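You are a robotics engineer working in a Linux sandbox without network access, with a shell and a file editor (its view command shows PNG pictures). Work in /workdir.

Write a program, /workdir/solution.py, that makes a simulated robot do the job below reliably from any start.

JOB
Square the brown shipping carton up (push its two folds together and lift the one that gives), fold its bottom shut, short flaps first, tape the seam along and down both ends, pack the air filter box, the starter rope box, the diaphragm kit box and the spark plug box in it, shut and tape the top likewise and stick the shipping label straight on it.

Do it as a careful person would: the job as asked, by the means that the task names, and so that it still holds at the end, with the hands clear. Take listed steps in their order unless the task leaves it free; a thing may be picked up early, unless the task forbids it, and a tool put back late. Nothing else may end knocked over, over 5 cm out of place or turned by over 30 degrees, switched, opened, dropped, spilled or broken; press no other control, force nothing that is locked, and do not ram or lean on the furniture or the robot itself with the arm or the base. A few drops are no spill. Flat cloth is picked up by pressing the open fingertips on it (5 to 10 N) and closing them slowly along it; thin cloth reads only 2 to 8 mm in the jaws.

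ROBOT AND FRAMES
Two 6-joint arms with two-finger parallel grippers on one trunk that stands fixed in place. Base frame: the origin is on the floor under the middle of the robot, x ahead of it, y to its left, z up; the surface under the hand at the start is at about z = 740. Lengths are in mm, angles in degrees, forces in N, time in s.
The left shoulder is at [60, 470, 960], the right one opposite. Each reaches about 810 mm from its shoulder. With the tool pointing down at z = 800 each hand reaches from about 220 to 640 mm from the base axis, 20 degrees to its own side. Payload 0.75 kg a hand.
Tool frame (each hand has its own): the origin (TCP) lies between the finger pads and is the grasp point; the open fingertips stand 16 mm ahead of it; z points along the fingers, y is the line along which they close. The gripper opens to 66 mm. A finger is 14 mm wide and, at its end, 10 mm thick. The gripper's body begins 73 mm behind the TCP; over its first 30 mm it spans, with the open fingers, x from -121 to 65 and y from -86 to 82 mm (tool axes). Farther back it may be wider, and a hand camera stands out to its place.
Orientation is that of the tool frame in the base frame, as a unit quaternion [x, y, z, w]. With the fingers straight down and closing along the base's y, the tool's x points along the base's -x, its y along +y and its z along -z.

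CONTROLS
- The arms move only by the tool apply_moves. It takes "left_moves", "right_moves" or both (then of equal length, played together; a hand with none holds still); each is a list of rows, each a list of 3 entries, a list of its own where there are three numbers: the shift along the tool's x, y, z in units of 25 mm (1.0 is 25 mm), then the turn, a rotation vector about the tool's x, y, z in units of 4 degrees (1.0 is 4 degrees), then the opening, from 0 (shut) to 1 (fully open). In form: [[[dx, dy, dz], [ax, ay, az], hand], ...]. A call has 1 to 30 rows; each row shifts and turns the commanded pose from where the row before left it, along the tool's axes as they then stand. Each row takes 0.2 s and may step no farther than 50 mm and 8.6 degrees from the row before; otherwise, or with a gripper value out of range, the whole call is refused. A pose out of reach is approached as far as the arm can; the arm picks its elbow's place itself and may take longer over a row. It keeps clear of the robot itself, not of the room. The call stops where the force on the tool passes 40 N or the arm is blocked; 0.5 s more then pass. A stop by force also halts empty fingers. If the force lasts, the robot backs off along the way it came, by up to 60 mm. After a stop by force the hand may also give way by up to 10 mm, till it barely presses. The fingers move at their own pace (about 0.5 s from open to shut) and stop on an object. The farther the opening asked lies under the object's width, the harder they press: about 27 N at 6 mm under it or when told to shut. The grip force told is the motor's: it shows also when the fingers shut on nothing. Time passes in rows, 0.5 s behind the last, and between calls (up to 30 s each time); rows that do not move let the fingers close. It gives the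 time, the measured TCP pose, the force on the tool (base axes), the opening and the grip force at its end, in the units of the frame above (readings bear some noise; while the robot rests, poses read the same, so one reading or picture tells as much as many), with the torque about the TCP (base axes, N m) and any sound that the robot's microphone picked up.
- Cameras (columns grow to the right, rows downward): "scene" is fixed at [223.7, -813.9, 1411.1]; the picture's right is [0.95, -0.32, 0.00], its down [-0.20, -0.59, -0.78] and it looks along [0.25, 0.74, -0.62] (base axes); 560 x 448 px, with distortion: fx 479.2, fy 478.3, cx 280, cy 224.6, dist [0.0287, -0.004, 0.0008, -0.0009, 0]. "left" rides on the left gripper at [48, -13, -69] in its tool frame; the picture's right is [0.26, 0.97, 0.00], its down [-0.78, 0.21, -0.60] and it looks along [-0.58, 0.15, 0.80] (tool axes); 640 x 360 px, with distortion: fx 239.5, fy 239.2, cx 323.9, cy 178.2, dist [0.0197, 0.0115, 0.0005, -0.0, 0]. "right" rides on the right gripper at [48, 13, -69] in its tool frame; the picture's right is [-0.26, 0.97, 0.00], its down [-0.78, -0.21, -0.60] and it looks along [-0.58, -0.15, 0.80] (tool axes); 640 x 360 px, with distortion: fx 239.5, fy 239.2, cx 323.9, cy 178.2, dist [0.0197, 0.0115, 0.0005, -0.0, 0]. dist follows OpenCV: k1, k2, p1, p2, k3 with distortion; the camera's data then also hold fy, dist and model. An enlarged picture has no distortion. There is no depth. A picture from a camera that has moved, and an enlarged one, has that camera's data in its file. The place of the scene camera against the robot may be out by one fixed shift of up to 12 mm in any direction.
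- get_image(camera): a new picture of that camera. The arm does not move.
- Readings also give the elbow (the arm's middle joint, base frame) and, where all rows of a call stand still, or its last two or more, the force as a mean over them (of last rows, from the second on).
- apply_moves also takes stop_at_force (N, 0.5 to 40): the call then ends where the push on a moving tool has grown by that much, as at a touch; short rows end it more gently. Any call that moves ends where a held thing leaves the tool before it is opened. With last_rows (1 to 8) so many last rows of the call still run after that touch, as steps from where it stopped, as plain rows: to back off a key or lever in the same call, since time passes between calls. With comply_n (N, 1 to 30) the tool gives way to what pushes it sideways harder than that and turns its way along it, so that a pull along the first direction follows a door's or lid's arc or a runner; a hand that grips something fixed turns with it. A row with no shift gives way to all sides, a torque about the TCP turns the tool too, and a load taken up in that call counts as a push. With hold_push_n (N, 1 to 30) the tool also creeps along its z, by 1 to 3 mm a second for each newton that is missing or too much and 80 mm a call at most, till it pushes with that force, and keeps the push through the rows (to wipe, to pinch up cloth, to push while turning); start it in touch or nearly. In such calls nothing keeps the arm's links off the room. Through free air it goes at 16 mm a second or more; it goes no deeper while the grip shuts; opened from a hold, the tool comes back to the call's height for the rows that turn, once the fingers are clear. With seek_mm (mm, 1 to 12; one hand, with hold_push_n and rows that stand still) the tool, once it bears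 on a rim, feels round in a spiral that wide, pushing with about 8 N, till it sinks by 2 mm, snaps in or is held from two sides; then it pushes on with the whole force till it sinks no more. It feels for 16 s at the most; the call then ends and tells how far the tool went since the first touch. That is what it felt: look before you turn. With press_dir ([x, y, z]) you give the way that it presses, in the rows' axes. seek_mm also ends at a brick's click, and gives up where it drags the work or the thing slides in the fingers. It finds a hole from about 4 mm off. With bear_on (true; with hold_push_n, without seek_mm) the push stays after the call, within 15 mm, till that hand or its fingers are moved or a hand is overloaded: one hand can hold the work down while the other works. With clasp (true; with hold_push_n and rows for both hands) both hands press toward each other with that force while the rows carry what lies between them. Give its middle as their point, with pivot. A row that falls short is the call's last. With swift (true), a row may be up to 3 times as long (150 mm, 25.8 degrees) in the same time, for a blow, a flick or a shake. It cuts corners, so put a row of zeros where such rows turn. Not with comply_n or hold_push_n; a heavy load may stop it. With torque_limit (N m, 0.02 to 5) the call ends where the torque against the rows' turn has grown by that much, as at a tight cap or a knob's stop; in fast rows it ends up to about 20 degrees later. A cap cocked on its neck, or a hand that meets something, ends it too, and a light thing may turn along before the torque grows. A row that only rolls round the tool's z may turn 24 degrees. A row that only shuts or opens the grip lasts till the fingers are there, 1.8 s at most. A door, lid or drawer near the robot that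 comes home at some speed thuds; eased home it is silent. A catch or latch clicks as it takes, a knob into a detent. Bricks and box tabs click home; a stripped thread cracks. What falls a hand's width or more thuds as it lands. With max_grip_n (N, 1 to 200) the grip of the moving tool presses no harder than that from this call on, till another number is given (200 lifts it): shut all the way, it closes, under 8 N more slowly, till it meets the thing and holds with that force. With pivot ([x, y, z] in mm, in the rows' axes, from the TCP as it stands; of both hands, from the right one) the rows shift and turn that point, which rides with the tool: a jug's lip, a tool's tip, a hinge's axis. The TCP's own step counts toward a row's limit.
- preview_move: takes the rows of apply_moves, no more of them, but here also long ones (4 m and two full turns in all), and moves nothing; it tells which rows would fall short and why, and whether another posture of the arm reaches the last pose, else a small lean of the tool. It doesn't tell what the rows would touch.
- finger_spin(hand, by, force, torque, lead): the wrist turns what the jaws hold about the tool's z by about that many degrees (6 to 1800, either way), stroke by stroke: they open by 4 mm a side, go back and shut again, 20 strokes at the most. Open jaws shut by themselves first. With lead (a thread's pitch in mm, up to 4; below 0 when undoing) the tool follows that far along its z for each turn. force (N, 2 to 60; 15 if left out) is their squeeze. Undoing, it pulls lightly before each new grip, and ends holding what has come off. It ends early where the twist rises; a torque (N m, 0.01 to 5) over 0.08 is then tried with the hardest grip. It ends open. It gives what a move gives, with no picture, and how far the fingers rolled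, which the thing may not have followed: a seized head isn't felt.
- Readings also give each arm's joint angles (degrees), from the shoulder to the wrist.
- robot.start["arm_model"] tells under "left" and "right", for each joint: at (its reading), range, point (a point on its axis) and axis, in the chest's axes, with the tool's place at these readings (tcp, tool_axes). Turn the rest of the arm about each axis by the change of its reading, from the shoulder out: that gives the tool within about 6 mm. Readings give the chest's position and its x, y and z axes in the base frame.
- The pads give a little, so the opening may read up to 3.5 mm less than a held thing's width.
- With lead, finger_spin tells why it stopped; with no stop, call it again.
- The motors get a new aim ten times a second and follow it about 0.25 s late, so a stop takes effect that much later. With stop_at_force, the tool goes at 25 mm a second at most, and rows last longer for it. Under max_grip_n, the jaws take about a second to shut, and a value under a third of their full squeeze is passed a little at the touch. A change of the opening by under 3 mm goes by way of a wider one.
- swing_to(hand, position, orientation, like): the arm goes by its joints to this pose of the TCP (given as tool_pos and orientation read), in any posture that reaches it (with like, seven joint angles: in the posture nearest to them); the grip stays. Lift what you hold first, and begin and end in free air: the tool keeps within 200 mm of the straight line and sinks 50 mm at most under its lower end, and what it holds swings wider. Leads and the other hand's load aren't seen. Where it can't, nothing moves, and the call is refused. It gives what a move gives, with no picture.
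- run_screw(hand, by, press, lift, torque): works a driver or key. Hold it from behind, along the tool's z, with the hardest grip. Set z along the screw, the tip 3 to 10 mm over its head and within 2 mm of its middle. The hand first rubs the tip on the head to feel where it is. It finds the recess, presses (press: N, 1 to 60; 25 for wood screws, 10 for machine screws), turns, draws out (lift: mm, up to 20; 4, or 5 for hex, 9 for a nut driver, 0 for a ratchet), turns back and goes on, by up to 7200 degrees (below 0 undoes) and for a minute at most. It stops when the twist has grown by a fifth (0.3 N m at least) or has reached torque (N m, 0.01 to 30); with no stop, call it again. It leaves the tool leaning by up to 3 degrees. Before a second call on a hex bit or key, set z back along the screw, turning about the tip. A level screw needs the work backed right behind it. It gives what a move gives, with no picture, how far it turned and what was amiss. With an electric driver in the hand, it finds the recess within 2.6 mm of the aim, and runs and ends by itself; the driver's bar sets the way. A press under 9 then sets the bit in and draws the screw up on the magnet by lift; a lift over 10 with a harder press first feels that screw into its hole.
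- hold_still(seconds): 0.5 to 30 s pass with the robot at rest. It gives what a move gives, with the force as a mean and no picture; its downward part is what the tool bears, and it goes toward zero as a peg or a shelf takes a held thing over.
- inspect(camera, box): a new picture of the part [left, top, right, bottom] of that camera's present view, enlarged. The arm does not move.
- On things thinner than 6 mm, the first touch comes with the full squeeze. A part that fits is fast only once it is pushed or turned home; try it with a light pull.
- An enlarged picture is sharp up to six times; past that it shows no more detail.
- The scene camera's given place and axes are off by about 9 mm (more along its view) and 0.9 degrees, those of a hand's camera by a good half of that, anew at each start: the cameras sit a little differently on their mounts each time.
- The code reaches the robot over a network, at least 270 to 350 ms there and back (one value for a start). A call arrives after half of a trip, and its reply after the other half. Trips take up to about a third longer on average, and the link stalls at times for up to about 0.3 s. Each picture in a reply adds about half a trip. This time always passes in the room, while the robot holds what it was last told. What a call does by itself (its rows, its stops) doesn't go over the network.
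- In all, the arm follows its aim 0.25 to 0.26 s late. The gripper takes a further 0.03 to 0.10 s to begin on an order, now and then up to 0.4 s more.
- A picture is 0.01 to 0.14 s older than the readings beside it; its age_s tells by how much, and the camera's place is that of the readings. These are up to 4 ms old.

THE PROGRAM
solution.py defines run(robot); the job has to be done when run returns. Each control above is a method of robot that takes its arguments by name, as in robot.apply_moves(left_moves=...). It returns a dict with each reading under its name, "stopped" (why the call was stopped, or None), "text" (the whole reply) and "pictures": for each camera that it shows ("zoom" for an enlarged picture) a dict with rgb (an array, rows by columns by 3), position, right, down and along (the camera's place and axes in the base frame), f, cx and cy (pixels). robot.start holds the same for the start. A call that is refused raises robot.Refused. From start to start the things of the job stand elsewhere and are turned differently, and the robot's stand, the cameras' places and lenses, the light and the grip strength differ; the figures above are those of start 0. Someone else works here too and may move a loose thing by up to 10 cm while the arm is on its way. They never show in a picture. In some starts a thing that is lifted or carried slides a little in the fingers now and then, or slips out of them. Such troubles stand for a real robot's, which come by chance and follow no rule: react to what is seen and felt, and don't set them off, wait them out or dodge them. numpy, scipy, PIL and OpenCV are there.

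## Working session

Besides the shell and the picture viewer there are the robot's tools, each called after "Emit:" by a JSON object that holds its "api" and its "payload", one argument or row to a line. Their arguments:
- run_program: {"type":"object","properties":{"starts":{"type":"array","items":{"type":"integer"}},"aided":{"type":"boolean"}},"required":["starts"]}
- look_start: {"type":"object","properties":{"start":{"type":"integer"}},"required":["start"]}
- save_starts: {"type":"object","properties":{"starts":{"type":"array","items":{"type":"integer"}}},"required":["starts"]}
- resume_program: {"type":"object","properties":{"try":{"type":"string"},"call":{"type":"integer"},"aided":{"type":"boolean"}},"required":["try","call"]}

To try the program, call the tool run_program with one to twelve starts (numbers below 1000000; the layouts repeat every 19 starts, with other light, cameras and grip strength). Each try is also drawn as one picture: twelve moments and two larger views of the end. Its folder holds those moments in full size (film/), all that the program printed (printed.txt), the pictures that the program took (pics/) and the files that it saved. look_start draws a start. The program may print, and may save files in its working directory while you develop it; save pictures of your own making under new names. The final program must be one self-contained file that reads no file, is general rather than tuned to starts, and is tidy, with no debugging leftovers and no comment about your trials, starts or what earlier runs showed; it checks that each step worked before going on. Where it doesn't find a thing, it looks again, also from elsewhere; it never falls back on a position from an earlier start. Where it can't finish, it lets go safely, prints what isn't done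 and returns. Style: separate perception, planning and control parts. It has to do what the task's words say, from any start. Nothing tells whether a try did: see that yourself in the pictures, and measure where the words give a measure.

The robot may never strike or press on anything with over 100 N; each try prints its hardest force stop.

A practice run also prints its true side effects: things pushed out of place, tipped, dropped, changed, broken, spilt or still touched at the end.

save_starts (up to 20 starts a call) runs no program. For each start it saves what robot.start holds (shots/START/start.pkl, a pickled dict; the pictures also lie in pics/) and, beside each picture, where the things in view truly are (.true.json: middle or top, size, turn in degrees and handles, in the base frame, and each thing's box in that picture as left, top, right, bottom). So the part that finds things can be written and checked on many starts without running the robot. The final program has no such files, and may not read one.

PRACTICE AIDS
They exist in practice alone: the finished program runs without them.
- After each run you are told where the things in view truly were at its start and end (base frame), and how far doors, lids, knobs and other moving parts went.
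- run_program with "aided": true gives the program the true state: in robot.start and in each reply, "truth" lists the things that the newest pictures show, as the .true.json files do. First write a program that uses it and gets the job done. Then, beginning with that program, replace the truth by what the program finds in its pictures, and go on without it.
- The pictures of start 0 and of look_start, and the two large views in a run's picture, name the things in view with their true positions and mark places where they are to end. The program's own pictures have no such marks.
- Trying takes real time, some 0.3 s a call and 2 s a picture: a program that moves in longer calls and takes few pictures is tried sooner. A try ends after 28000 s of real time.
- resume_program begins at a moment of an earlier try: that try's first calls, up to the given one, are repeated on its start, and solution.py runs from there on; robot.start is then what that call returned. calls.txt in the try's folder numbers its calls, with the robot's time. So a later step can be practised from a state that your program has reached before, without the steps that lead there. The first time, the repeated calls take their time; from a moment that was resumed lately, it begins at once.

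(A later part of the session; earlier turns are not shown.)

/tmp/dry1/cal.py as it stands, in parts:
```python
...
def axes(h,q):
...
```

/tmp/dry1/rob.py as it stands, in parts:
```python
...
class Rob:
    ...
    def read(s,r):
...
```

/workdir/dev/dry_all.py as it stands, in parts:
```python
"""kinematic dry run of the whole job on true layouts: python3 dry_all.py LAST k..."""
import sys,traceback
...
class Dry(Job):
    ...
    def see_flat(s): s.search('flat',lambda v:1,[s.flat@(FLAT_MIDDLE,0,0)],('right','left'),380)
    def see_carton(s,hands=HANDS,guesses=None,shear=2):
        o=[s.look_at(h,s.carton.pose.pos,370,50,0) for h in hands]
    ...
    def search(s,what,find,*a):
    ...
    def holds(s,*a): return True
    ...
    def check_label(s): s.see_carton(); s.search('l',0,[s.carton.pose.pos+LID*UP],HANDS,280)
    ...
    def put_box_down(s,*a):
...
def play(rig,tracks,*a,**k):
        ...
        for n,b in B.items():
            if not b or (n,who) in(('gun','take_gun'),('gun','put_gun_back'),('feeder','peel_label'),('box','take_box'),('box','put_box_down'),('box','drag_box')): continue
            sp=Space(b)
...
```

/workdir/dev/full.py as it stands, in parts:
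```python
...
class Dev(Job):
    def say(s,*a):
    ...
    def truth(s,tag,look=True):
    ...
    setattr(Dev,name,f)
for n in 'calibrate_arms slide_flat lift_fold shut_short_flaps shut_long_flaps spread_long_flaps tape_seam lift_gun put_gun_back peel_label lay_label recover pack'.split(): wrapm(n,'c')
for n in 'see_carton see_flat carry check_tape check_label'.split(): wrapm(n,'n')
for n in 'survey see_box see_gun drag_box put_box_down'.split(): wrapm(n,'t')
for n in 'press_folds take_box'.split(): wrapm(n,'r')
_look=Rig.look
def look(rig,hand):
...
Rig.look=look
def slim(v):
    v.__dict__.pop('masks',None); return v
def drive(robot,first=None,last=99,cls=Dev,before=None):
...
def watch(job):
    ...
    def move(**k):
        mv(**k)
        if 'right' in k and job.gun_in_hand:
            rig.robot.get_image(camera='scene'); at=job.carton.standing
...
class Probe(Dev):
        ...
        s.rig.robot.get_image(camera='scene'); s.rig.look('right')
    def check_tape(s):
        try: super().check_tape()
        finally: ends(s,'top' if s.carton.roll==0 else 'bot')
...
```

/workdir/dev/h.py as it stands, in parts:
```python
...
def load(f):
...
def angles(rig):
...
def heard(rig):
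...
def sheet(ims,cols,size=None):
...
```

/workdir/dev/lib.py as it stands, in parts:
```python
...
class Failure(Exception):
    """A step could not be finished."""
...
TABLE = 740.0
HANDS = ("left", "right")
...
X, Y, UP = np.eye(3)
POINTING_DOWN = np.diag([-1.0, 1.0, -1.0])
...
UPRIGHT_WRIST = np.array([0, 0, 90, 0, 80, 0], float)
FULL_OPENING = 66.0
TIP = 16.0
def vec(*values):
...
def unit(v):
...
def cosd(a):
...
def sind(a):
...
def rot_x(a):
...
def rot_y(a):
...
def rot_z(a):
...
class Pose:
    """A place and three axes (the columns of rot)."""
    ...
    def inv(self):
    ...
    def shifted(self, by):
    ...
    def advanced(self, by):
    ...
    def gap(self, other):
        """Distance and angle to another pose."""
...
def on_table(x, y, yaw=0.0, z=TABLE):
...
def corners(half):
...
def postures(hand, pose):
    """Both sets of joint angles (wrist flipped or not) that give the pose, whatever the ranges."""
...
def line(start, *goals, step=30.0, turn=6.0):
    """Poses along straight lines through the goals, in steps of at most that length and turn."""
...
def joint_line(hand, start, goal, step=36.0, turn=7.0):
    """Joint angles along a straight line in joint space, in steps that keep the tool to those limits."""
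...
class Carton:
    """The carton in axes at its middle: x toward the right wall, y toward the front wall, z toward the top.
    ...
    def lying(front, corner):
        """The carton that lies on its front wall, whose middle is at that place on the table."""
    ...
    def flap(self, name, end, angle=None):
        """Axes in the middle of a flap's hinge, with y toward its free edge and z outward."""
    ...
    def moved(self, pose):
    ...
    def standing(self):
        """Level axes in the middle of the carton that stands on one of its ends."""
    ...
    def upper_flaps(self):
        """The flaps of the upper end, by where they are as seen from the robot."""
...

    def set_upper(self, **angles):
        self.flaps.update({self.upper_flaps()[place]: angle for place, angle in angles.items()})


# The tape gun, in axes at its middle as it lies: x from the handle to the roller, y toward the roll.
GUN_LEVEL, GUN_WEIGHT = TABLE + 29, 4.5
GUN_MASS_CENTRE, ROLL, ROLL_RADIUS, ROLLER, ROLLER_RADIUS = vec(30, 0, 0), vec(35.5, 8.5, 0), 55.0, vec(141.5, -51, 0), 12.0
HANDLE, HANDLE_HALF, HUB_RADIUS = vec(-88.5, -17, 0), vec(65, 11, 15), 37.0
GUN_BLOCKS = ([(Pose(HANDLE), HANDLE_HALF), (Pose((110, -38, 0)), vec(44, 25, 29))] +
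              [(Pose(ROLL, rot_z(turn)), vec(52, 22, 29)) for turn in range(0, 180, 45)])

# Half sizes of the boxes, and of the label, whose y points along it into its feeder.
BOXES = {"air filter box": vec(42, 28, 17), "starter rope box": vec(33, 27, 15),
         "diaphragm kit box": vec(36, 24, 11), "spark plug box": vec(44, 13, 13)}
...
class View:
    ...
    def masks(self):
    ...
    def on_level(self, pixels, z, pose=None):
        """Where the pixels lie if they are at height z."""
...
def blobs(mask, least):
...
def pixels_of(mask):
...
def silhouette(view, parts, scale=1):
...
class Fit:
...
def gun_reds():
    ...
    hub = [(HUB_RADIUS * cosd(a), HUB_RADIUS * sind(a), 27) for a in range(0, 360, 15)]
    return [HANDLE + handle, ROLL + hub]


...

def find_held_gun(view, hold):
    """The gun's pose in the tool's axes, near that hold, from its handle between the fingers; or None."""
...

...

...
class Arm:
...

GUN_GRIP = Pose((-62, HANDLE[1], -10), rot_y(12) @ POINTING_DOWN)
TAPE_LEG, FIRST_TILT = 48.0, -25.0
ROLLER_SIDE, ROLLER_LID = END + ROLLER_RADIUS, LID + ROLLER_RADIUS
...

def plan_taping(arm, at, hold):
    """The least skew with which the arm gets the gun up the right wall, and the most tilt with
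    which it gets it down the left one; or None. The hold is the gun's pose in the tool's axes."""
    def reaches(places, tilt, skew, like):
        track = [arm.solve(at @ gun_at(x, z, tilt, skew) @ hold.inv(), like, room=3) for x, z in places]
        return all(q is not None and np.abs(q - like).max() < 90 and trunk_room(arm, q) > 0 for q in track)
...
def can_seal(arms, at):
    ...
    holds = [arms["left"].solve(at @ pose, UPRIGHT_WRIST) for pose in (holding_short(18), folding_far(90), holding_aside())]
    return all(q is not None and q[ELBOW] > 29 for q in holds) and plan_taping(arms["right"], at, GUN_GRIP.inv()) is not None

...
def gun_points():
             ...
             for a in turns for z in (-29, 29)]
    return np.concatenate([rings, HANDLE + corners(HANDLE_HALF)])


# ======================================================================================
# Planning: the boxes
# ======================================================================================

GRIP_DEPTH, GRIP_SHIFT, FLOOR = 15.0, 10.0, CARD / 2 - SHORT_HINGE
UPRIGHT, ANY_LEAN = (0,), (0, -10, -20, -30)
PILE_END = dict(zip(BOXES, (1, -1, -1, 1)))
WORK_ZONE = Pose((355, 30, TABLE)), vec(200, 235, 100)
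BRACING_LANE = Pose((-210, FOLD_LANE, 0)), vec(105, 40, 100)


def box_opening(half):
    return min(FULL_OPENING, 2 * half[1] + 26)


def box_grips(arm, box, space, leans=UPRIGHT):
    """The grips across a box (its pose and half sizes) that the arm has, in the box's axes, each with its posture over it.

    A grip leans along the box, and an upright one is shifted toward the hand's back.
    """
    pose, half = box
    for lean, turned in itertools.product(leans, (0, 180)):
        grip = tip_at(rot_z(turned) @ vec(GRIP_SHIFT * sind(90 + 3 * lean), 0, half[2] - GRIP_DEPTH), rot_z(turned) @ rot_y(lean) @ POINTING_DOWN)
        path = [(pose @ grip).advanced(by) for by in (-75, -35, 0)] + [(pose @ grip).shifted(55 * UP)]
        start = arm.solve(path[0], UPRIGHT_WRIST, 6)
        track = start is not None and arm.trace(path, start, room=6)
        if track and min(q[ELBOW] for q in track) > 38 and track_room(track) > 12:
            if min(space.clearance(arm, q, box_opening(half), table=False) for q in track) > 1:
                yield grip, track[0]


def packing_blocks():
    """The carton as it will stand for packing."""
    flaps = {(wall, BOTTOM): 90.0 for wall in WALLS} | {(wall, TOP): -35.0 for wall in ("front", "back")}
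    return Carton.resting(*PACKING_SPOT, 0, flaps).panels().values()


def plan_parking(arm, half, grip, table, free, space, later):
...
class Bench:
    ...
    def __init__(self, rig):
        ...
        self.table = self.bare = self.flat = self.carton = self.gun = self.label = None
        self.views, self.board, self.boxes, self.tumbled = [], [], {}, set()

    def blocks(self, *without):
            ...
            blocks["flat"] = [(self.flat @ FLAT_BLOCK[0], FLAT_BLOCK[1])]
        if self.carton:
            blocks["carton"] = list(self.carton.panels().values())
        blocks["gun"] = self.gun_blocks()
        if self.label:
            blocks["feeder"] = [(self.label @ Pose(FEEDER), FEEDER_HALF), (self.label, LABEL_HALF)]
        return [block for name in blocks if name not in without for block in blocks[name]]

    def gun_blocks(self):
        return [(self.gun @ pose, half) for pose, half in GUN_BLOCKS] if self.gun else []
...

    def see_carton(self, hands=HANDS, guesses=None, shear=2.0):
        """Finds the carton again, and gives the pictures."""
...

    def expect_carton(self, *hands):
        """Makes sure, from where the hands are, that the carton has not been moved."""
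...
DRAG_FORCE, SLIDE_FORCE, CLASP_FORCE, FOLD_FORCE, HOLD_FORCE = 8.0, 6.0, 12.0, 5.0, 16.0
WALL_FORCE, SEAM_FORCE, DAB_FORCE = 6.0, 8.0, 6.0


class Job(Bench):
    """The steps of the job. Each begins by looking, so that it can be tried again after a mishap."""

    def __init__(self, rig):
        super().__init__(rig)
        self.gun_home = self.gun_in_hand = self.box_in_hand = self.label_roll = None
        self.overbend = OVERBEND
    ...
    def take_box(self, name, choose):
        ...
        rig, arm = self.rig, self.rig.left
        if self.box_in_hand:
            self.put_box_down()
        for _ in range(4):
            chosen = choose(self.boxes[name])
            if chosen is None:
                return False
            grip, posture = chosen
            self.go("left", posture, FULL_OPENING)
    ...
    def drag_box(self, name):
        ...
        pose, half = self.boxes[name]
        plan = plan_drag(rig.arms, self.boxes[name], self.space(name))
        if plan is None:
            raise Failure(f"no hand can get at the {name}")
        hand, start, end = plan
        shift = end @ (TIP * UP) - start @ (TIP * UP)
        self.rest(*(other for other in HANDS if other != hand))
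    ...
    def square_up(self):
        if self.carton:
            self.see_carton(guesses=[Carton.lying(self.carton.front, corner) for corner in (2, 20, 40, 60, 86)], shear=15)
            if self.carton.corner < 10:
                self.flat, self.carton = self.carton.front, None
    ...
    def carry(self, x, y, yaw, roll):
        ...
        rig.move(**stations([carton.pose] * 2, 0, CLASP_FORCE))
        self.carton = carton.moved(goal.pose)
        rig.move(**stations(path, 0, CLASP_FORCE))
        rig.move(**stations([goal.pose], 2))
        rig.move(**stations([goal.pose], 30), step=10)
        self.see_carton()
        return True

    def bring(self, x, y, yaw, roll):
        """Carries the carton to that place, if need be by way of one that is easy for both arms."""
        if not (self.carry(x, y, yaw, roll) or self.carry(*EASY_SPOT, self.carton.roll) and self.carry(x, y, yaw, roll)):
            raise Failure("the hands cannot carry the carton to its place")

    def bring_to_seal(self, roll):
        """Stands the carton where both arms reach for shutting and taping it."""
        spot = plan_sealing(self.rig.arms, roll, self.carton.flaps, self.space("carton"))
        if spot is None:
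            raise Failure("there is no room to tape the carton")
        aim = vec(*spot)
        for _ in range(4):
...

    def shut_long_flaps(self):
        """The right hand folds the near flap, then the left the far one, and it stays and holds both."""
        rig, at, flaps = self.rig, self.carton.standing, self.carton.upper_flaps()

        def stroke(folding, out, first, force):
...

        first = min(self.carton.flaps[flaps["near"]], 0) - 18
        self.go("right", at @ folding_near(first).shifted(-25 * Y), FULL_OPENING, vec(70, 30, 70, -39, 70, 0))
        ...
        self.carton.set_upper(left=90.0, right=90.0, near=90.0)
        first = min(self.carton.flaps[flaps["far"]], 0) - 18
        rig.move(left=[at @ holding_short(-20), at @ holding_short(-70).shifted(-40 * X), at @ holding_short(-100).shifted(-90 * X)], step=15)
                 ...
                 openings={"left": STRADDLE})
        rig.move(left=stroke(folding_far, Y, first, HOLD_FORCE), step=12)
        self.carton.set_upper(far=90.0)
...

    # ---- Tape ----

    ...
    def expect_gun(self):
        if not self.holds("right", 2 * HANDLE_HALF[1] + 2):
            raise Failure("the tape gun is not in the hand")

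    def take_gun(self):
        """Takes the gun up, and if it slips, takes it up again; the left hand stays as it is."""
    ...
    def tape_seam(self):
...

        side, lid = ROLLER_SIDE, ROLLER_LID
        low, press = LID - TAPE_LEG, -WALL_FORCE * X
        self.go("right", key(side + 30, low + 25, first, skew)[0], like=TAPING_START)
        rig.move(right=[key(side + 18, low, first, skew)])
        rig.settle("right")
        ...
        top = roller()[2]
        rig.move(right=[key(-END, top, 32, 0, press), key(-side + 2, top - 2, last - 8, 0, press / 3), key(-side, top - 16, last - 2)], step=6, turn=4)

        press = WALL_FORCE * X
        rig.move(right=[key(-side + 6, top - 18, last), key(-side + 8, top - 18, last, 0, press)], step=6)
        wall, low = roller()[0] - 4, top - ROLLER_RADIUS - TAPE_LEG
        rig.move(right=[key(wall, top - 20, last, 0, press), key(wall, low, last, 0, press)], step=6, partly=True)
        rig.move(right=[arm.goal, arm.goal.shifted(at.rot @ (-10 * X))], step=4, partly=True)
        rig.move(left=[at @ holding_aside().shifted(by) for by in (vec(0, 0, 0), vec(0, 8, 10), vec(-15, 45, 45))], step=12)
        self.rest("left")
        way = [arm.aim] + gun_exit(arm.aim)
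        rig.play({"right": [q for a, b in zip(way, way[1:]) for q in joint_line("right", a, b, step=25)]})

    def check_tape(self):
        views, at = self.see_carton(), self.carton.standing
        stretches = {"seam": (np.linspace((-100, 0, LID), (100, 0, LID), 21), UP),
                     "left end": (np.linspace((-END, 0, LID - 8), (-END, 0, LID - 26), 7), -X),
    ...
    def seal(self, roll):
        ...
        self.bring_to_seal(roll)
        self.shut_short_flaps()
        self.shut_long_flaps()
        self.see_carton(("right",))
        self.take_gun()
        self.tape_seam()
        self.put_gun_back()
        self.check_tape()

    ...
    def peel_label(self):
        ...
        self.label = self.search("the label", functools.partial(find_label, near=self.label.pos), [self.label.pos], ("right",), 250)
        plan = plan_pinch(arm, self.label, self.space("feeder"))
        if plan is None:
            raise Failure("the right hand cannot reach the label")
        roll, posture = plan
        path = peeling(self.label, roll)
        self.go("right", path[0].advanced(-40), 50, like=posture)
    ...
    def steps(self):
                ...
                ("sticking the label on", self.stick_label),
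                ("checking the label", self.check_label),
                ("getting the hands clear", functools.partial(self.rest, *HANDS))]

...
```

View /workdir/v/a.png

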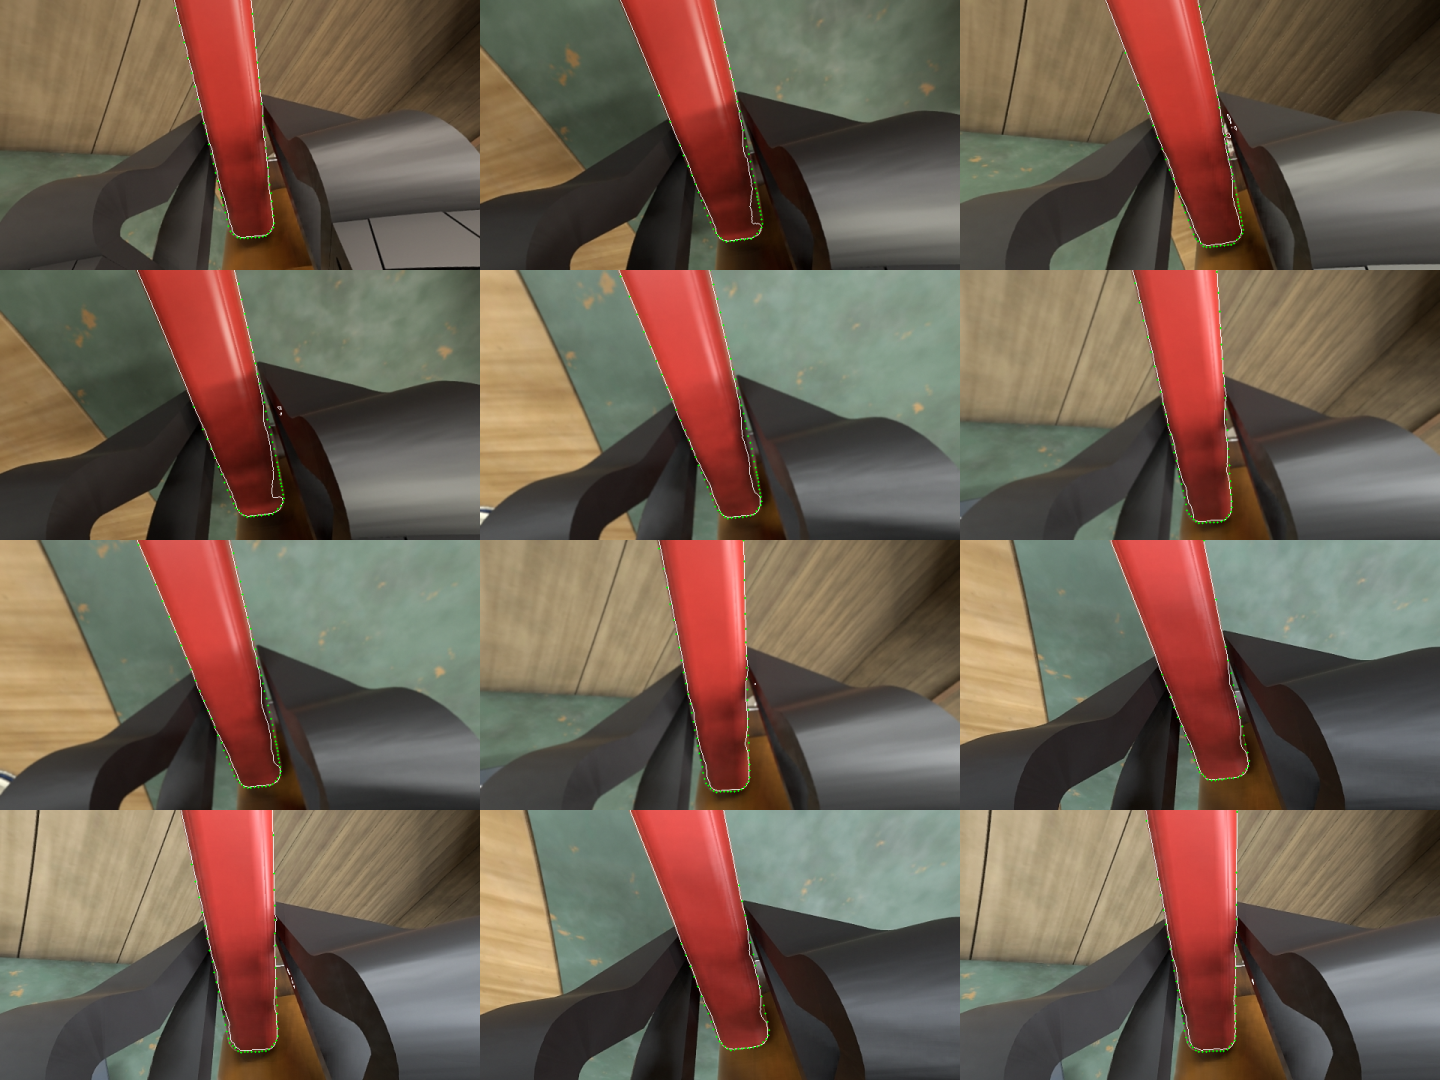

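```bash
cd /workdir; sed -i '/find_held_gun.fit = fit/d' src/c_things.py; cd dev; cat > t_s.py <<'E'
from h import *
ims=[]
for n in ('0505','0531','0533','0535'):
    v=load(f'../runs/063_start24/views/{n}.view'); ims.append(v.rgb[::-1,::-1,::-1].copy()); print(n,v.hand,v.pose.pos,v.truth.get('red tape gun'))
sheet(ims,2)
E
python3 t_s.py; grep -n -A12 "== 11" ../runs/063_start24/notes.txt | cut -c1-170; tail -5 ../runs/063_start24/printed.txt | cut -c1-400
```

```text
0505 left [ 262.4  180.3 1072.2] {'name': 'red tape gun', 'centre': [659.0, -440.0, 827.0], 'size': [307.0, 125.0, 58.0], 'yaw': 71.0, 'tilt': 90, 'foot_top_z': [671.0, 983.0], 'handles': [[643.0, -487.0, 908.0]]}
0531 right [ 443.1 -423.2 1012.1] None
0533 right [ 424.3 -535.7 1015.6] None
0535 right [ 402.3 -319.3 1019.2] None
103:[439 t948 c91] == 11 shutting and taping the top
104-[443 t957 c93] see_carton  true K[401  74 792] y-91 Z[0 0] c88 B[90 90 90 90] T[-0 -0 -34 -32] err [-5.  0.  0.] 0.1 
105-[464 t1000 c101] see_carton  true K[427 -30 792] y-64 Z[0 0] c88 B[90 90 90 90] T[-0 -0 -34 -32] err [-6.  0.  0.] -0.1 
106-[464 t1000 c101] carry 420.0 -28.0 -62.0 0 true K[427 -30 792] y-64 Z[0 0] c88 B[90 90 90 90] T[-0 -0 -34 -32] err [-6.  0.  0.] -0.1 
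107-[473 t1022 c102] shut_short_flaps  true K[432 -34 792] y-65 Z[0 0] c88 B[90 90 90 90] T[110 95 -34 -32] err [-11.   4.   0.] 1.0 
108-[481 t1052 c103] shut_long_flaps  true K[430 -33 792] y-64 Z[0 0] c88 B[90 90 90 90] T[90 90 90 90] err [-9.  3.  0.] 0.5 
109-[483 t1055 c104] see_carton  true K[430 -33 792] y-64 Z[0 0] c88 B[90 90 90 90] T[90 90 90 90] err [-6.  1.  0.] -0.0 
110-[485 t1059 c104] see_gun  gun -4,1,0 label -3,2,-0
111-[493 t1069 c104] lift_gun  true K[430 -33 792] y-64 Z[0 0] c88 B[90 90 90 90] T[90 90 90 90] err [-6.  1.  0.] -0.0 
112-[497 t1076 c104] FAIL in tape_seam stopped in row 21 (right hand): the held thing left the tool; the commanded pose is now the measured one
113-[503 t1091 c105] recover  true K[430 -32 792] y-64 Z[-1  0] c90 B[90 90 90 90] T[90 89 87 87] err [-6. -1.  1.] -0.3 
114-[507 t1098 c106] see_carton  true K[431 -31 792] y-65 Z[0 0] c88 B[90 90 90 90] T[89 89 53 53] err [-7.  0.  0.] -0.0 
115-[519 t1122 c107] shut_short_flaps  true K[441 -51 792] y-73 Z[0 0] c88 B[90 90 90 90] T[90 90 90 53] err [-17.  21.   0.] 7.5 
Mishap: the tape gun was not found.
Mishap: the tape gun was not found.
Mishap: the tape gun was not found.
SHORT 637 as the arm can: row 1 (row 1: the arm can't take that pose from this posture; short by 0.0 mm and 4.0 degrees)
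NOT DONE from 11 shutting and taping the top
```

View /workdir/v/a.png

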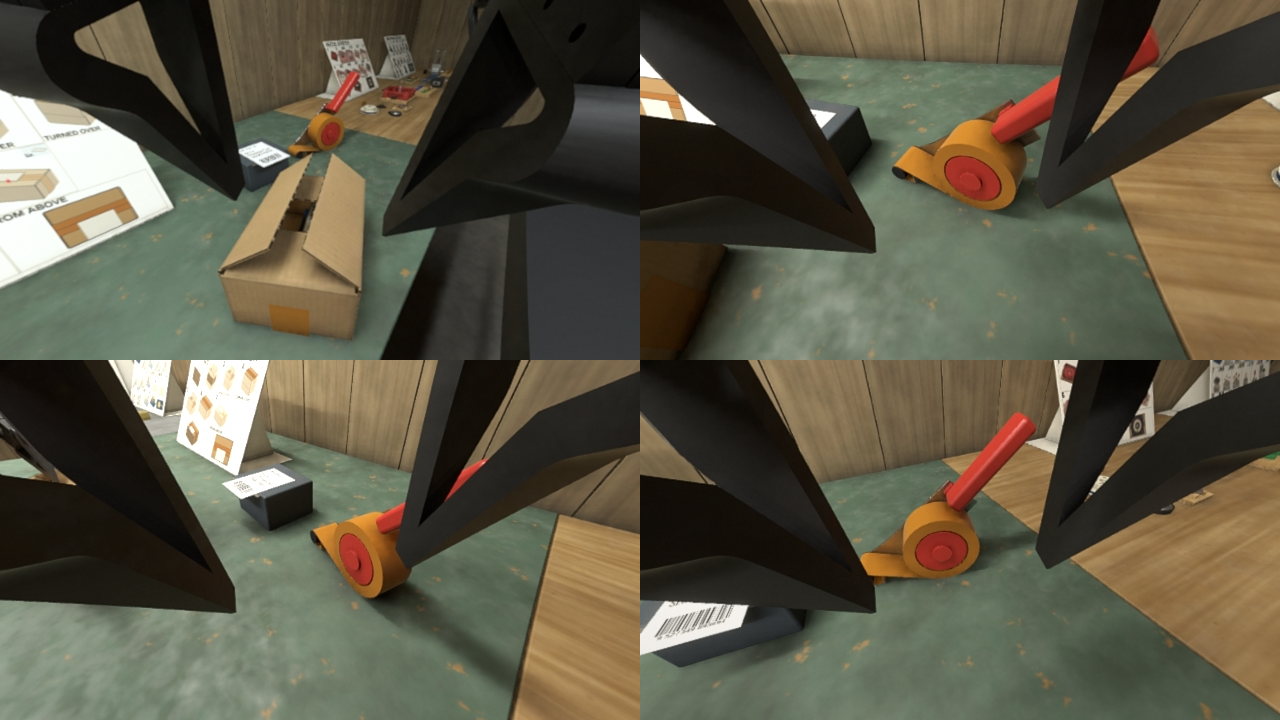

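```bash
cd /workdir; cp -r src dev/src_bak_4; PYTHONPATH=tools python3 - <<'E'
from ed import *
# ---------- geometry
sub(A,'''    def set_upper(self, **angles):
        self.flaps.update({self.upper_flaps()[place]: angle for place, angle in angles.items()})
''','''    def set_upper(self, **angles):
        self.flaps.update({self.upper_flaps()[place]: angle for place, angle in angles.items()})

    def upper_angle(self, place):
        return self.flaps[self.upper_flaps()[place]]

    def sprung_back(self):
        """The carton once its folded upper flaps are let go; the long ones keep the short ones down."""
        carton, short = self.moved(self.pose), 88.0 if self.upper_angle("near") > 45 else 60.0
        carton.set_upper(**{place: min(self.upper_angle(place), most)
                            for place, most in (("left", short), ("right", short), ("near", 52.0), ("far", 52.0))})
        return carton
''')
sub(A,'''
# Half sizes of the boxes,''','''# The ways in which it can come to rest: roll up, roll down, and on its edge in three ways.
GUN_RESTS = [Pose(29 * UP), Pose(29 * UP, rot_x(180)),
             *(Pose(height * UP, rot_x(90) @ rot_z(turn)) for height, turn in ((87.5, -130), (46, 7), (50, 159)))]

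# Half sizes of the boxes,''')
# ---------- perception
sub(C,'''def find_held_gun(''','''def find_fallen_gun(views, near):
    """The pose of the tape gun near that point, in any way that it can come to rest; or None."""
    (handle, hub), cover = gun_reds(), []
    roll = ROLL + [(ROLL_RADIUS * cosd(a), ROLL_RADIUS * sind(a), z) for a in range(0, 360, 30) for z in (-24, 24)]
    for view in views:
        red, hidden = view.masks["red"], view.masks["robot"]
        cover.append([worth[2::4, 2::4] for worth in (np.select((red, hidden), (2.0, 0.0), -2.0),
                                                      np.select((red, view.masks["table"], view.masks["carton"]), (-1.0, -2.0, 0.5)))])

    def reds(gun, view):
        return [gun @ handle, gun @ hub] if (view.pose.pos - gun @ hub[0]) @ gun.rot[:, 2] > 20 else [gun @ handle]

    def overlap(rest, place):
        gun, total = on_table(*place) @ rest, 0.0
        for view, (red_worth, roll_worth) in zip(views, cover):
            red = silhouette(view, reds(gun, view), 4)
            total += red_worth[red].sum() + roll_worth[silhouette(view, [gun @ roll], 4) & ~red].sum()
        return total

    def likeliest(rest):
        anchors = [rest @ HANDLE, rest @ hub.mean(0)]
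        places = [np.r_[(view.on_level(middle, TABLE + anchor[2])[0] - rot_z(yaw) @ anchor)[:2], yaw]
                  for view in views for middle in [pixels_of(blob).mean(0) for blob in blobs(view.masks["red"], 120)[:3]]
                  for anchor in anchors for yaw in range(0, 360, 15)]
        place = max((place for place in places if np.hypot(*(place - near)[:2]) < 400), key=functools.partial(overlap, rest), default=near)
        for size in (16, 8, 8, 4):
            place = max((place + size * vec(*step) for step in itertools.product((-1, 0, 1), (-1, 0, 1), (-0.5, 0, 0.5))),
                        key=functools.partial(overlap, rest))
        return rest, place

    rest, place = max(map(likeliest, GUN_RESTS), key=lambda pair: overlap(*pair))
    count = min(len(reds(on_table(*place) @ rest, view)) for view in views)
    fit = best_fit([Fit([(view, view.masks["red"]) for view in views], lambda values: [on_table(*values) @ rest @ part for part in (handle, hub)[:count]],
                        place, (15, 15, 10), (10, 6, 4), 3)], seen=0.35, met=0.6)
    return fit and on_table(*fit.values) @ rest


def find_held_gun(''')
sub(C,'''    return [HANDLE + handle, ROLL + hub]''','''    return HANDLE + handle, ROLL + hub''')
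# ---------- planning
sub(P,'''GUN_GRIP = Pose((-62, HANDLE[1], -10), rot_y(12) @ POINTING_DOWN)
''','''def gun_grip(lean, x, turn=0.0):
    """A grip across the handle, in the gun's axes: from the hub's side, or turned by 180 from the other."""
    return Pose((x, HANDLE[1], 0), rot_x(turn)) @ Pose(-10 * UP, rot_y(lean) @ POINTING_DOWN)


GUN_GRIP = gun_grip(12, -62)
''')
sub(P,'''    return np.concatenate([rings, HANDLE + corners(HANDLE_HALF)])
''','''    return np.concatenate([rings, HANDLE + corners(HANDLE_HALF)])


def first_posture(arm, path, space, opening):
    """A posture from which the arm follows the path with ease and touches nothing, or None."""
    for start in postures(arm.hand, path[0]):
        track = arm.trace(line(path[0], *path, step=40), start, room=4)
        if track and track_room(track) > 10 and min(q[ELBOW] for q in track) > 36 and min(space.clearance(arm, q, opening) for q in track) > 0:
            return track[0]
    return None


def plan_gun_grip(arm, gun, space):
    """A grip on the fallen gun with the posture to begin in, or None. Only one that lies on its hub is taken from the other side."""
    for lean, x in ((12, -62), (-8, -62), (30, -62), (-28, -72), (-42, -85)):
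        grip = gun_grip(lean, x, 180 if gun.rot[2, 2] < -0.7 else 0)
        posture = first_posture(arm, [(gun @ grip).advanced(-70), gun @ grip, (gun @ grip).shifted(110 * UP)], space, FULL_OPENING)
        if posture is not None:
            return grip, posture
    return None


def plan_standing(arm, hold, home, space):
    """Where near its home the gun that is held from behind can be stood on its edge, with room to tip it over; or None."""
    for shift, yaw in itertools.product(((40, 0, 0), (0, 0, 0), (40, 60, 0), (40, -60, 0)), (90, 60, 120, 30, 150, 0, 180)):
        gun = on_table(*(home.pos + shift)[:2], yaw) @ GUN_RESTS[2]
        tool, fallen = gun @ hold.inv(), gun @ gun_points() - 130 * gun.rot[:, 2]
        posture = first_posture(arm, [tool.shifted(90 * UP), tool, tool.advanced(-70)], space, 50)
        if posture is not None and space.off(np.concatenate([gun @ gun_points(), fallen])).min() > 25:
            return gun, posture
    return None


def plan_tipping(arm, gun, space):
    """The poses with which the shut hand tips the standing gun over so that its hub is up, and the posture to begin in; or None."""
    way, top, ahead = -gun.rot[:, 2], gun @ ROLL + 40 * UP, unit(gun.rot[:, 0] * (1, 1, 0))
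    for lean, turn, roll in itertools.product((25, 45), range(0, 360, 45), (1, -1)):
        start = tip_at(top - 52 * way, leaning(rot_z(turn) @ ahead, lean, roll * rot_z(turn) @ ahead))
        path = [start.shifted(70 * UP), start, start.shifted(23 * way), start.shifted(85 * way + 16 * UP), start.shifted(60 * way + 90 * UP)]
        posture = first_posture(arm, [pose.shifted(-8 * way) for pose in path[:2]], space, 0)
        if posture is not None and first_posture(arm, path, Space([]), 0) is not None:
            return path, posture
    return None
''')
# ---------- job
sub(J,"self.views, self.board, self.boxes, self.tumbled = [], [], {}, set()","self.views, self.board, self.boxes, self.tumbled, self.guesses = [], [], {}, set(), []")
cut(J,"    def see_carton(self","    def expect_carton(",'''    def see_carton(self, hands=HANDS, shear=2.0):
        """Finds the carton again, as it is thought to stand or in one of the other guesses, and gives the pictures."""
        views = []
        for dip, turn, farther in VIEWPOINTS[:3]:
            views += filter(None, [self.look_at(hand, self.carton.pose.pos, 370 * farther, dip - 12, turn) for hand in hands])
            found = views and find_carton(views, [self.carton, *self.guesses], shear)
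            if found:
                self.carton, self.guesses = found, []
                return views
        raise Failure("the carton was not found")

    def see_gun(self):
        self.gun = self.search("the tape gun", functools.partial(find_gun, near=self.gun), [self.gun.pos], ("right",), 270)

    def see_fallen_gun(self):
        """Finds the gun from afar and then from near, each time in two pictures."""
        def find(view):
            views.append(view)
            return len(views) > 1 and find_fallen_gun(views[-2:], self.gun.pos)

        for distance in (380, 300):
            views = []
            self.gun = self.search("the tape gun", find, [self.gun @ (HANDLE / 2)], ("right",), distance)

''')
sub(J,'''            self.see_carton(guesses=[Carton.lying(self.carton.front, corner) for corner in (2, 20, 40, 60, 86)], shear=15)
''','''            self.guesses = [Carton.lying(self.carton.front, corner) for corner in (2, 20, 40, 60, 86)]
            self.see_carton(shear=15)
''')
sub(J,"        self.carton = carton.moved(goal.pose)\n","        self.carton, self.guesses = carton.moved(goal.pose), [carton]\n")
sub(J,'''    def shut_long_flaps(self):
        """The right hand folds the near flap, then the left the far one, and it stays and holds both."""
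        rig, at, flaps = self.rig, self.carton.standing, self.carton.upper_flaps()
''','''    def shut_long_flaps(self, holding):
        """The right hand folds the near flap. The left one, if it is holding the short flaps, leaves them,
        folds the far flap, and stays and holds both."""
        rig, at = self.rig, self.carton.standing
''')
sub(J,'first = min(self.carton.flaps[flaps["near"]], 0) - 18','first = min(self.carton.upper_angle("near"), 0) - 18')
cut(J,'        first = min(self.carton.flaps[flaps["far"]], 0) - 18','        rig.move(left=stroke(folding_far','''        first = min(self.carton.upper_angle("far"), 0) - 18
        behind = [at @ folding_far(first).shifted(vec(-40, 10, height)) for height in (60, 0)]
        if holding:
            rig.move(left=[at @ holding_short(-20), at @ holding_short(-70).shifted(-40 * X), at @ holding_short(-100).shifted(-90 * X)], step=15)
        else:
            self.go("left", behind[0])
        rig.move(left=behind, openings={"left": STRADDLE})
''')
cut(J,"    # ---- Tape ----","        side, lid = ROLLER_SIDE, ROLLER_LID",'''    # ---- The tape gun ----

    def hold_gun(self, hold):
        arm = self.rig.right
        arm.contact, arm.load, arm.weight = hold @ ROLLER, hold @ gun_points(), (hold @ GUN_MASS_CENTRE, GUN_WEIGHT)
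        self.gun, self.gun_in_hand = None, hold

    def forget_gun(self, place):
        arm = self.rig.right
        arm.contact, arm.load, arm.weight = TIP * UP, (), None
        self.gun, self.gun_in_hand = place, None

    def gun_has_slid(self):
        """Looks at the gun in the hand, and if it has slid there, notes how it lies now."""
        if not self.holds("right", GUN_WIDTH):
            raise Failure("the tape gun is not in the hand")
        hold = find_held_gun(self.rig.look("right"), self.gun_in_hand)
        if hold is None or np.linalg.norm(hold @ ROLLER - self.gun_in_hand @ ROLLER) < 14:
            return False
        self.hold_gun(hold)
        return True

    def lift_gun(self, grip, like=UPRIGHT_WRIST):
        rig, tool = self.rig, self.gun @ grip
        self.go("right", tool.advanced(-70), FULL_OPENING, like)
        rig.settle("right")
        if gone_from(rig.look("right"), [self.gun @ gun_reds()[0]]):
            raise Failure("the tape gun is no longer where it was")
        rig.move(right=[tool], step=15)
        rig.grip("right", 0, rows=5)
        if not self.holds("right", GUN_WIDTH):
            raise Failure("the tape gun was missed")
        self.hold_gun(grip.inv())
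        rig.move(right=[tool.shifted(30 * UP)], step=10)
        rig.move(right=[tool.shifted(110 * UP)])

    def put_gun_down(self, place, like=UPRIGHT_WRIST):
        rig = self.rig
        self.gun_has_slid()
        self.go("right", (place @ self.gun_in_hand.inv()).shifted(90 * UP), like=like)
        rig.settle("right")
        self.gun_has_slid()
        tool = place @ self.gun_in_hand.inv()
        rig.move(right=[tool.shifted(15 * UP)])
        rig.move(right=[tool], step=4)
        self.forget_gun(place)
        rig.grip("right", 50)
        rig.move(right=[tool.advanced(-70)])

    def return_gun(self):
        """Gets the gun back to its place: from the hand, or from however it has fallen."""
        arm = self.rig.right
        for _ in range(6):
            if self.gun_in_hand and self.gun_in_hand.rot[2, 2] < 0:
                self.put_gun_down(self.gun_home)
                self.tumbled.discard("gun")
            elif self.gun_in_hand:
                self.put_gun_down(*planned(plan_standing(arm, self.gun_in_hand, self.gun_home, self.space(arms=True)), "stand the tape gun up"))
            if "gun" not in self.tumbled:
                return
            self.see_fallen_gun()
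            grip = plan_gun_grip(arm, self.gun, self.space(arms=True))
            if grip or abs(self.gun.rot[2, 2]) > 0.7:
                self.lift_gun(*planned(grip, "grip the fallen tape gun"))
            else:
                path, posture = planned(plan_tipping(arm, self.gun, self.space(arms=True)), "lay the tape gun down")
                self.go("right", path[0], 0, posture)
                self.rig.move(right=path, step=10)
        raise Failure("the tape gun does not come back to its place")

    def take_gun(self, ready):
        """Brings the gun to that pose, with the grip that the taping needs."""
        self.return_gun()
        self.see_gun()
        if not self.gun_home or self.gun_home.gap(self.gun)[0] > 35:
            self.gun_home = self.gun
        self.lift_gun(GUN_GRIP)
        if not self.gun_has_slid():
            self.go("right", ready @ GUN_GRIP, like=TAPING_START)
            if not self.gun_has_slid():
                return
        raise Failure("the tape gun has slid in the fingers")

    # ---- Tape ----

    def tape_seam(self):
        """Takes the gun, rolls one strip up the right wall, along the seam and down the left wall, and puts it back."""
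        rig, arm, at = self.rig, self.rig.right, self.carton.standing
        first, (skew, last) = FIRST_TILT, planned(plan_taping(arm, at), "get the tape gun round the carton")

        def key(x, z, tilt, skew=0.0, push=np.zeros(3)):
            return at @ gun_at(x, z, tilt, skew) @ GUN_GRIP, at.rot @ push

        def roller():
            return at.inv() @ arm.touch

''')
sub(J,'''        self.go("right", key(side + 30, low + 25, first, skew)[0], like=TAPING_START)
''','''        free = functools.partial(self.free_hand, "right")
        self.persist(functools.partial(self.take_gun, at @ gun_at(side + 30, low + 25, first, skew)), free, tries=6)
''')
cut(J,"        rig.move(right=[key(-END, top, 32, 0, press)","        rig.move(right=[arm.goal, arm.goal.shifted(at.rot",'''        rig.move(right=[key(-END, top, 32, 0, press), key(-side + 2, top - 2, last - 8, 0, press / 3), key(-side, top - 16, last - 2)], step=6, turn=4)

        for outside in -side - np.arange(0, 22, 7):
            rig.move(right=[key(outside, top - 26, last)], step=6, partly=True)
            if roller()[2] < top - 16:
                break
        else:
            raise Failure("the tape gun does not get over the carton's edge")
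        width = arm.width
        for wall in outside + np.arange(7, 24, 4):
            rig.move(right=[key(wall, top - 26, last)], step=4, partly=True)
            if arm.width > width + 0.6:
                break
        rig.move(right=[key(wall + 1, top - ROLLER_RADIUS - TAPE_LEG, last)], step=6, partly=True)
''')
sub(J,'''joint_line("right", a, b, step=25)]})
''','''joint_line("right", a, b, step=25)]})
        self.persist(self.return_gun, free, tries=4)
''')
sub(J,'''        self.shut_short_flaps()
        self.shut_long_flaps()
        self.see_carton(("right",))
        self.take_gun()
        self.tape_seam()
        self.put_gun_back()
''','''        untouched = self.carton.upper_angle("near") < 25
        if untouched:
            self.shut_short_flaps()
        self.shut_long_flaps(holding=untouched)
        self.see_carton(("right",))
        self.tape_seam()
''')
sub(J,'''        self.see_carton()
        if np.abs(vec(*self.carton.pose.pos[:2], self.carton.pose.yaw) - LABELLING_SPOT).max() > 20:
            self.bring(*LABELLING_SPOT, 0)
        self.peel_label()
        self.lay_label()
''','''        self.see_carton()
        if not self.label_roll:
            if np.abs(vec(*self.carton.pose.pos[:2], self.carton.pose.yaw) - LABELLING_SPOT).max() > 20:
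                self.bring(*LABELLING_SPOT, 0)
            self.peel_label()
        self.lay_label()
        self.check_label()
''')
sub(J,'''                ("checking the label", self.check_label),
''','')
sub(J,'''not self.holds("right", 2 * HANDLE_HALF[1] + 2):
            gun = arm.pose @ self.gun_in_hand
            self.forget_gun(on_table(*gun.pos[:2], gun.yaw, GUN_LEVEL))
''','''not self.holds("right", GUN_WIDTH):
            gun = arm.pose @ self.gun_in_hand
            self.forget_gun(on_table(*gun.pos[:2], gun.yaw, GUN_LEVEL))
            self.tumbled.add("gun")
''')
sub(J,'''        if self.box_in_hand:
            self.put_box_down()
        self.rest("left")
        if self.gun_in_hand:
            self.put_gun_back()
        self.rest("right")
''','''        if self.carton:
            self.guesses.append(self.carton.sprung_back())
        if self.box_in_hand:
            self.put_box_down()
        self.rest("left")
        self.return_gun()
        self.rest("right")
''')
sub(J,'''WALL_FORCE, SEAM_FORCE, DAB_FORCE = 6.0, 8.0, 6.0
''','''WALL_FORCE, SEAM_FORCE, DAB_FORCE = 6.0, 8.0, 6.0
GUN_WIDTH = 2 * HANDLE_HALF[1] + 2


def planned(plan, purpose):
    if plan is None:
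        raise Failure(f"there is no way to {purpose}")
    return plan
''')
sub(J,'''        plan = plan_drag(rig.arms, self.boxes[name], self.space(name))
        if plan is None:
            raise Failure(f"no hand can get at the {name}")
        hand, start, end = plan
''','''        hand, start, end = planned(plan_drag(rig.arms, self.boxes[name], self.space(name)), f"get at the {name}")
''')
sub(J,'''        spot = plan_sealing(self.rig.arms, roll, self.carton.flaps, self.space("carton"))
        if spot is None:
            raise Failure("there is no room to tape the carton")
''','''        spot = planned(plan_sealing(self.rig.arms, roll, self.carton.flaps, self.space("carton")), "stand the carton for taping")
''')
sub(J,'''        plan = plan_pinch(arm, self.label, self.space("feeder"))
        if plan is None:
            raise Failure("the right hand cannot reach the label")
        roll, posture = plan
''','''        roll, posture = planned(plan_pinch(arm, self.label, self.space("feeder")), "pinch the label")
''')
sub(P,'''def plan_taping(arm, at, hold):
    """The least skew with which the arm gets the gun up the right wall, and the most tilt with
    which it gets it down the left one; or None. The hold is the gun's pose in the tool's axes."""''','''def plan_taping(arm, at):
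    """The least skew with which the arm gets the gun up the right wall, and the most tilt with
    which it gets it down the left one; or None."""''')
sub(P,"gun_at(x, z, tilt, skew) @ hold.inv(), like","gun_at(x, z, tilt, skew) @ GUN_GRIP, like")
sub(P,'plan_taping(arms["right"], at, GUN_GRIP.inv())','plan_taping(arms["right"], at)')
E
cd dev; python3 - <<'E'
import re
s=open('full.py').read()
s=s.replace('lift_gun put_gun_back peel_label','lift_gun put_gun_down peel_label').replace("'press_folds take_box'","'press_folds take_box gun_has_slid'")
s=s.replace("def slim(v):",'''def _sfg(s):
    try: Job.see_fallen_gun(s)
    finally:
        t=s.rig.robot.truth.get('red tape gun'); s.say('fallen gun',s.gun.pos,'handle',s.gun@HANDLE,'hub',s.gun.rot[:,2],'true',t and (t['centre'],t['handles'],t['tilt']),heard(s.rig))
Dev.see_fallen_gun=_sfg
def slim(v):''')
s=s.replace("if 'right' in k and job.gun_in_hand:","if 'right' in k and job.gun_in_hand and abs(rig.right.pose.rot[2,2])<.6 and (job.carton.standing.inv()@rig.right.touch)[0]<0:")
s=s.replace("    def check_tape(s):\n        try: super","    def peel_label(s):\n        super().peel_label(); s.rig.look('right')\n    def check_tape(s):\n        try: super")
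open('full.py','w').write(s)
s=open('dry_all.py').read()
s=s.replace("def see_carton(s,hands=HANDS,guesses=None,shear=2):","def gun_has_slid(s): return False\n    def see_carton(s,hands=HANDS,shear=2):").replace("('gun','take_gun'),('gun','put_gun_back')","('gun','lift_gun'),('gun','put_gun_down')")
open('dry_all.py','w').write(s)
E
cat > t_s.py <<'E'
from h import *
V=[load(f'../runs/063_start24/views/{n}.view') for n in ('0531','0533','0535')]
for a,b in((0,1),(1,2),(0,2)):
    t=time.time(); G=find_fallen_gun([V[a],V[b]],vec(520,-400,769)); print(G and (G.pos,G@HANDLE,G.rot[:,2]),time.time()-t)
E
python3 t_s.py; (python3 dry_all.py 99 4 9 > /tmp/d1.txt 2>&1 &) ; python3 dry_all.py 99 3 14; sleep 20; cat /tmp/d1.txt
```

```text
(array([ 655.6, -441.6,  827.5]), array([ 639.6, -482.5,  906.2]), array([-0.9,  0.4,  0. ])) 1.598433256149292
(array([ 655.3, -440.9,  827.5]), array([ 638.5, -481.4,  906.2]), array([-0.9,  0.4,  0. ])) 1.6514015197753906
(array([ 655.3, -441.1,  827.5]), array([ 638.1, -481.5,  906.2]), array([-0.9,  0.4,  0. ])) 1.4144103527069092
3 t1135 c123 air sta spa drag dia[494  47][471  85] dia slide[ 60 150] nocarry(np.float64(412.0), np.float64(-28.0), np.float64(-62.0), 180) slide_flat/feeder/r=14 carry/board/r=13 shut_short_flaps/feeder/r=13 tape_seam/feeder/r=-1
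14 t1052 c88 spa sta drag dia[615 103][581 194] dia slide[-30   0] press_folds/box/l=12 bend_past_square/box/l=14
4 t1069 c106 dia air drag spa[634 227][588 253] spa drag sta[595 -95][595 -20] drag sta[595 -20][595 100] sta slide[-15   0] carry/feeder/r=13
9 t1107 c82 air dia drag spa[650  86][593 183] spa drag sta[639 -85][628 -25] drag sta[628 -25][623   3] drag sta[623   3][623 123] sta slide[-15 -15]
```

```bash
cd /workdir; cat > solution.py <<'E'
import sys; sys.path.insert(0,'/workdir/dev')
from full import *
def run(robot): drive(robot,cls=Probe)
E
```

```text
(no output)
```

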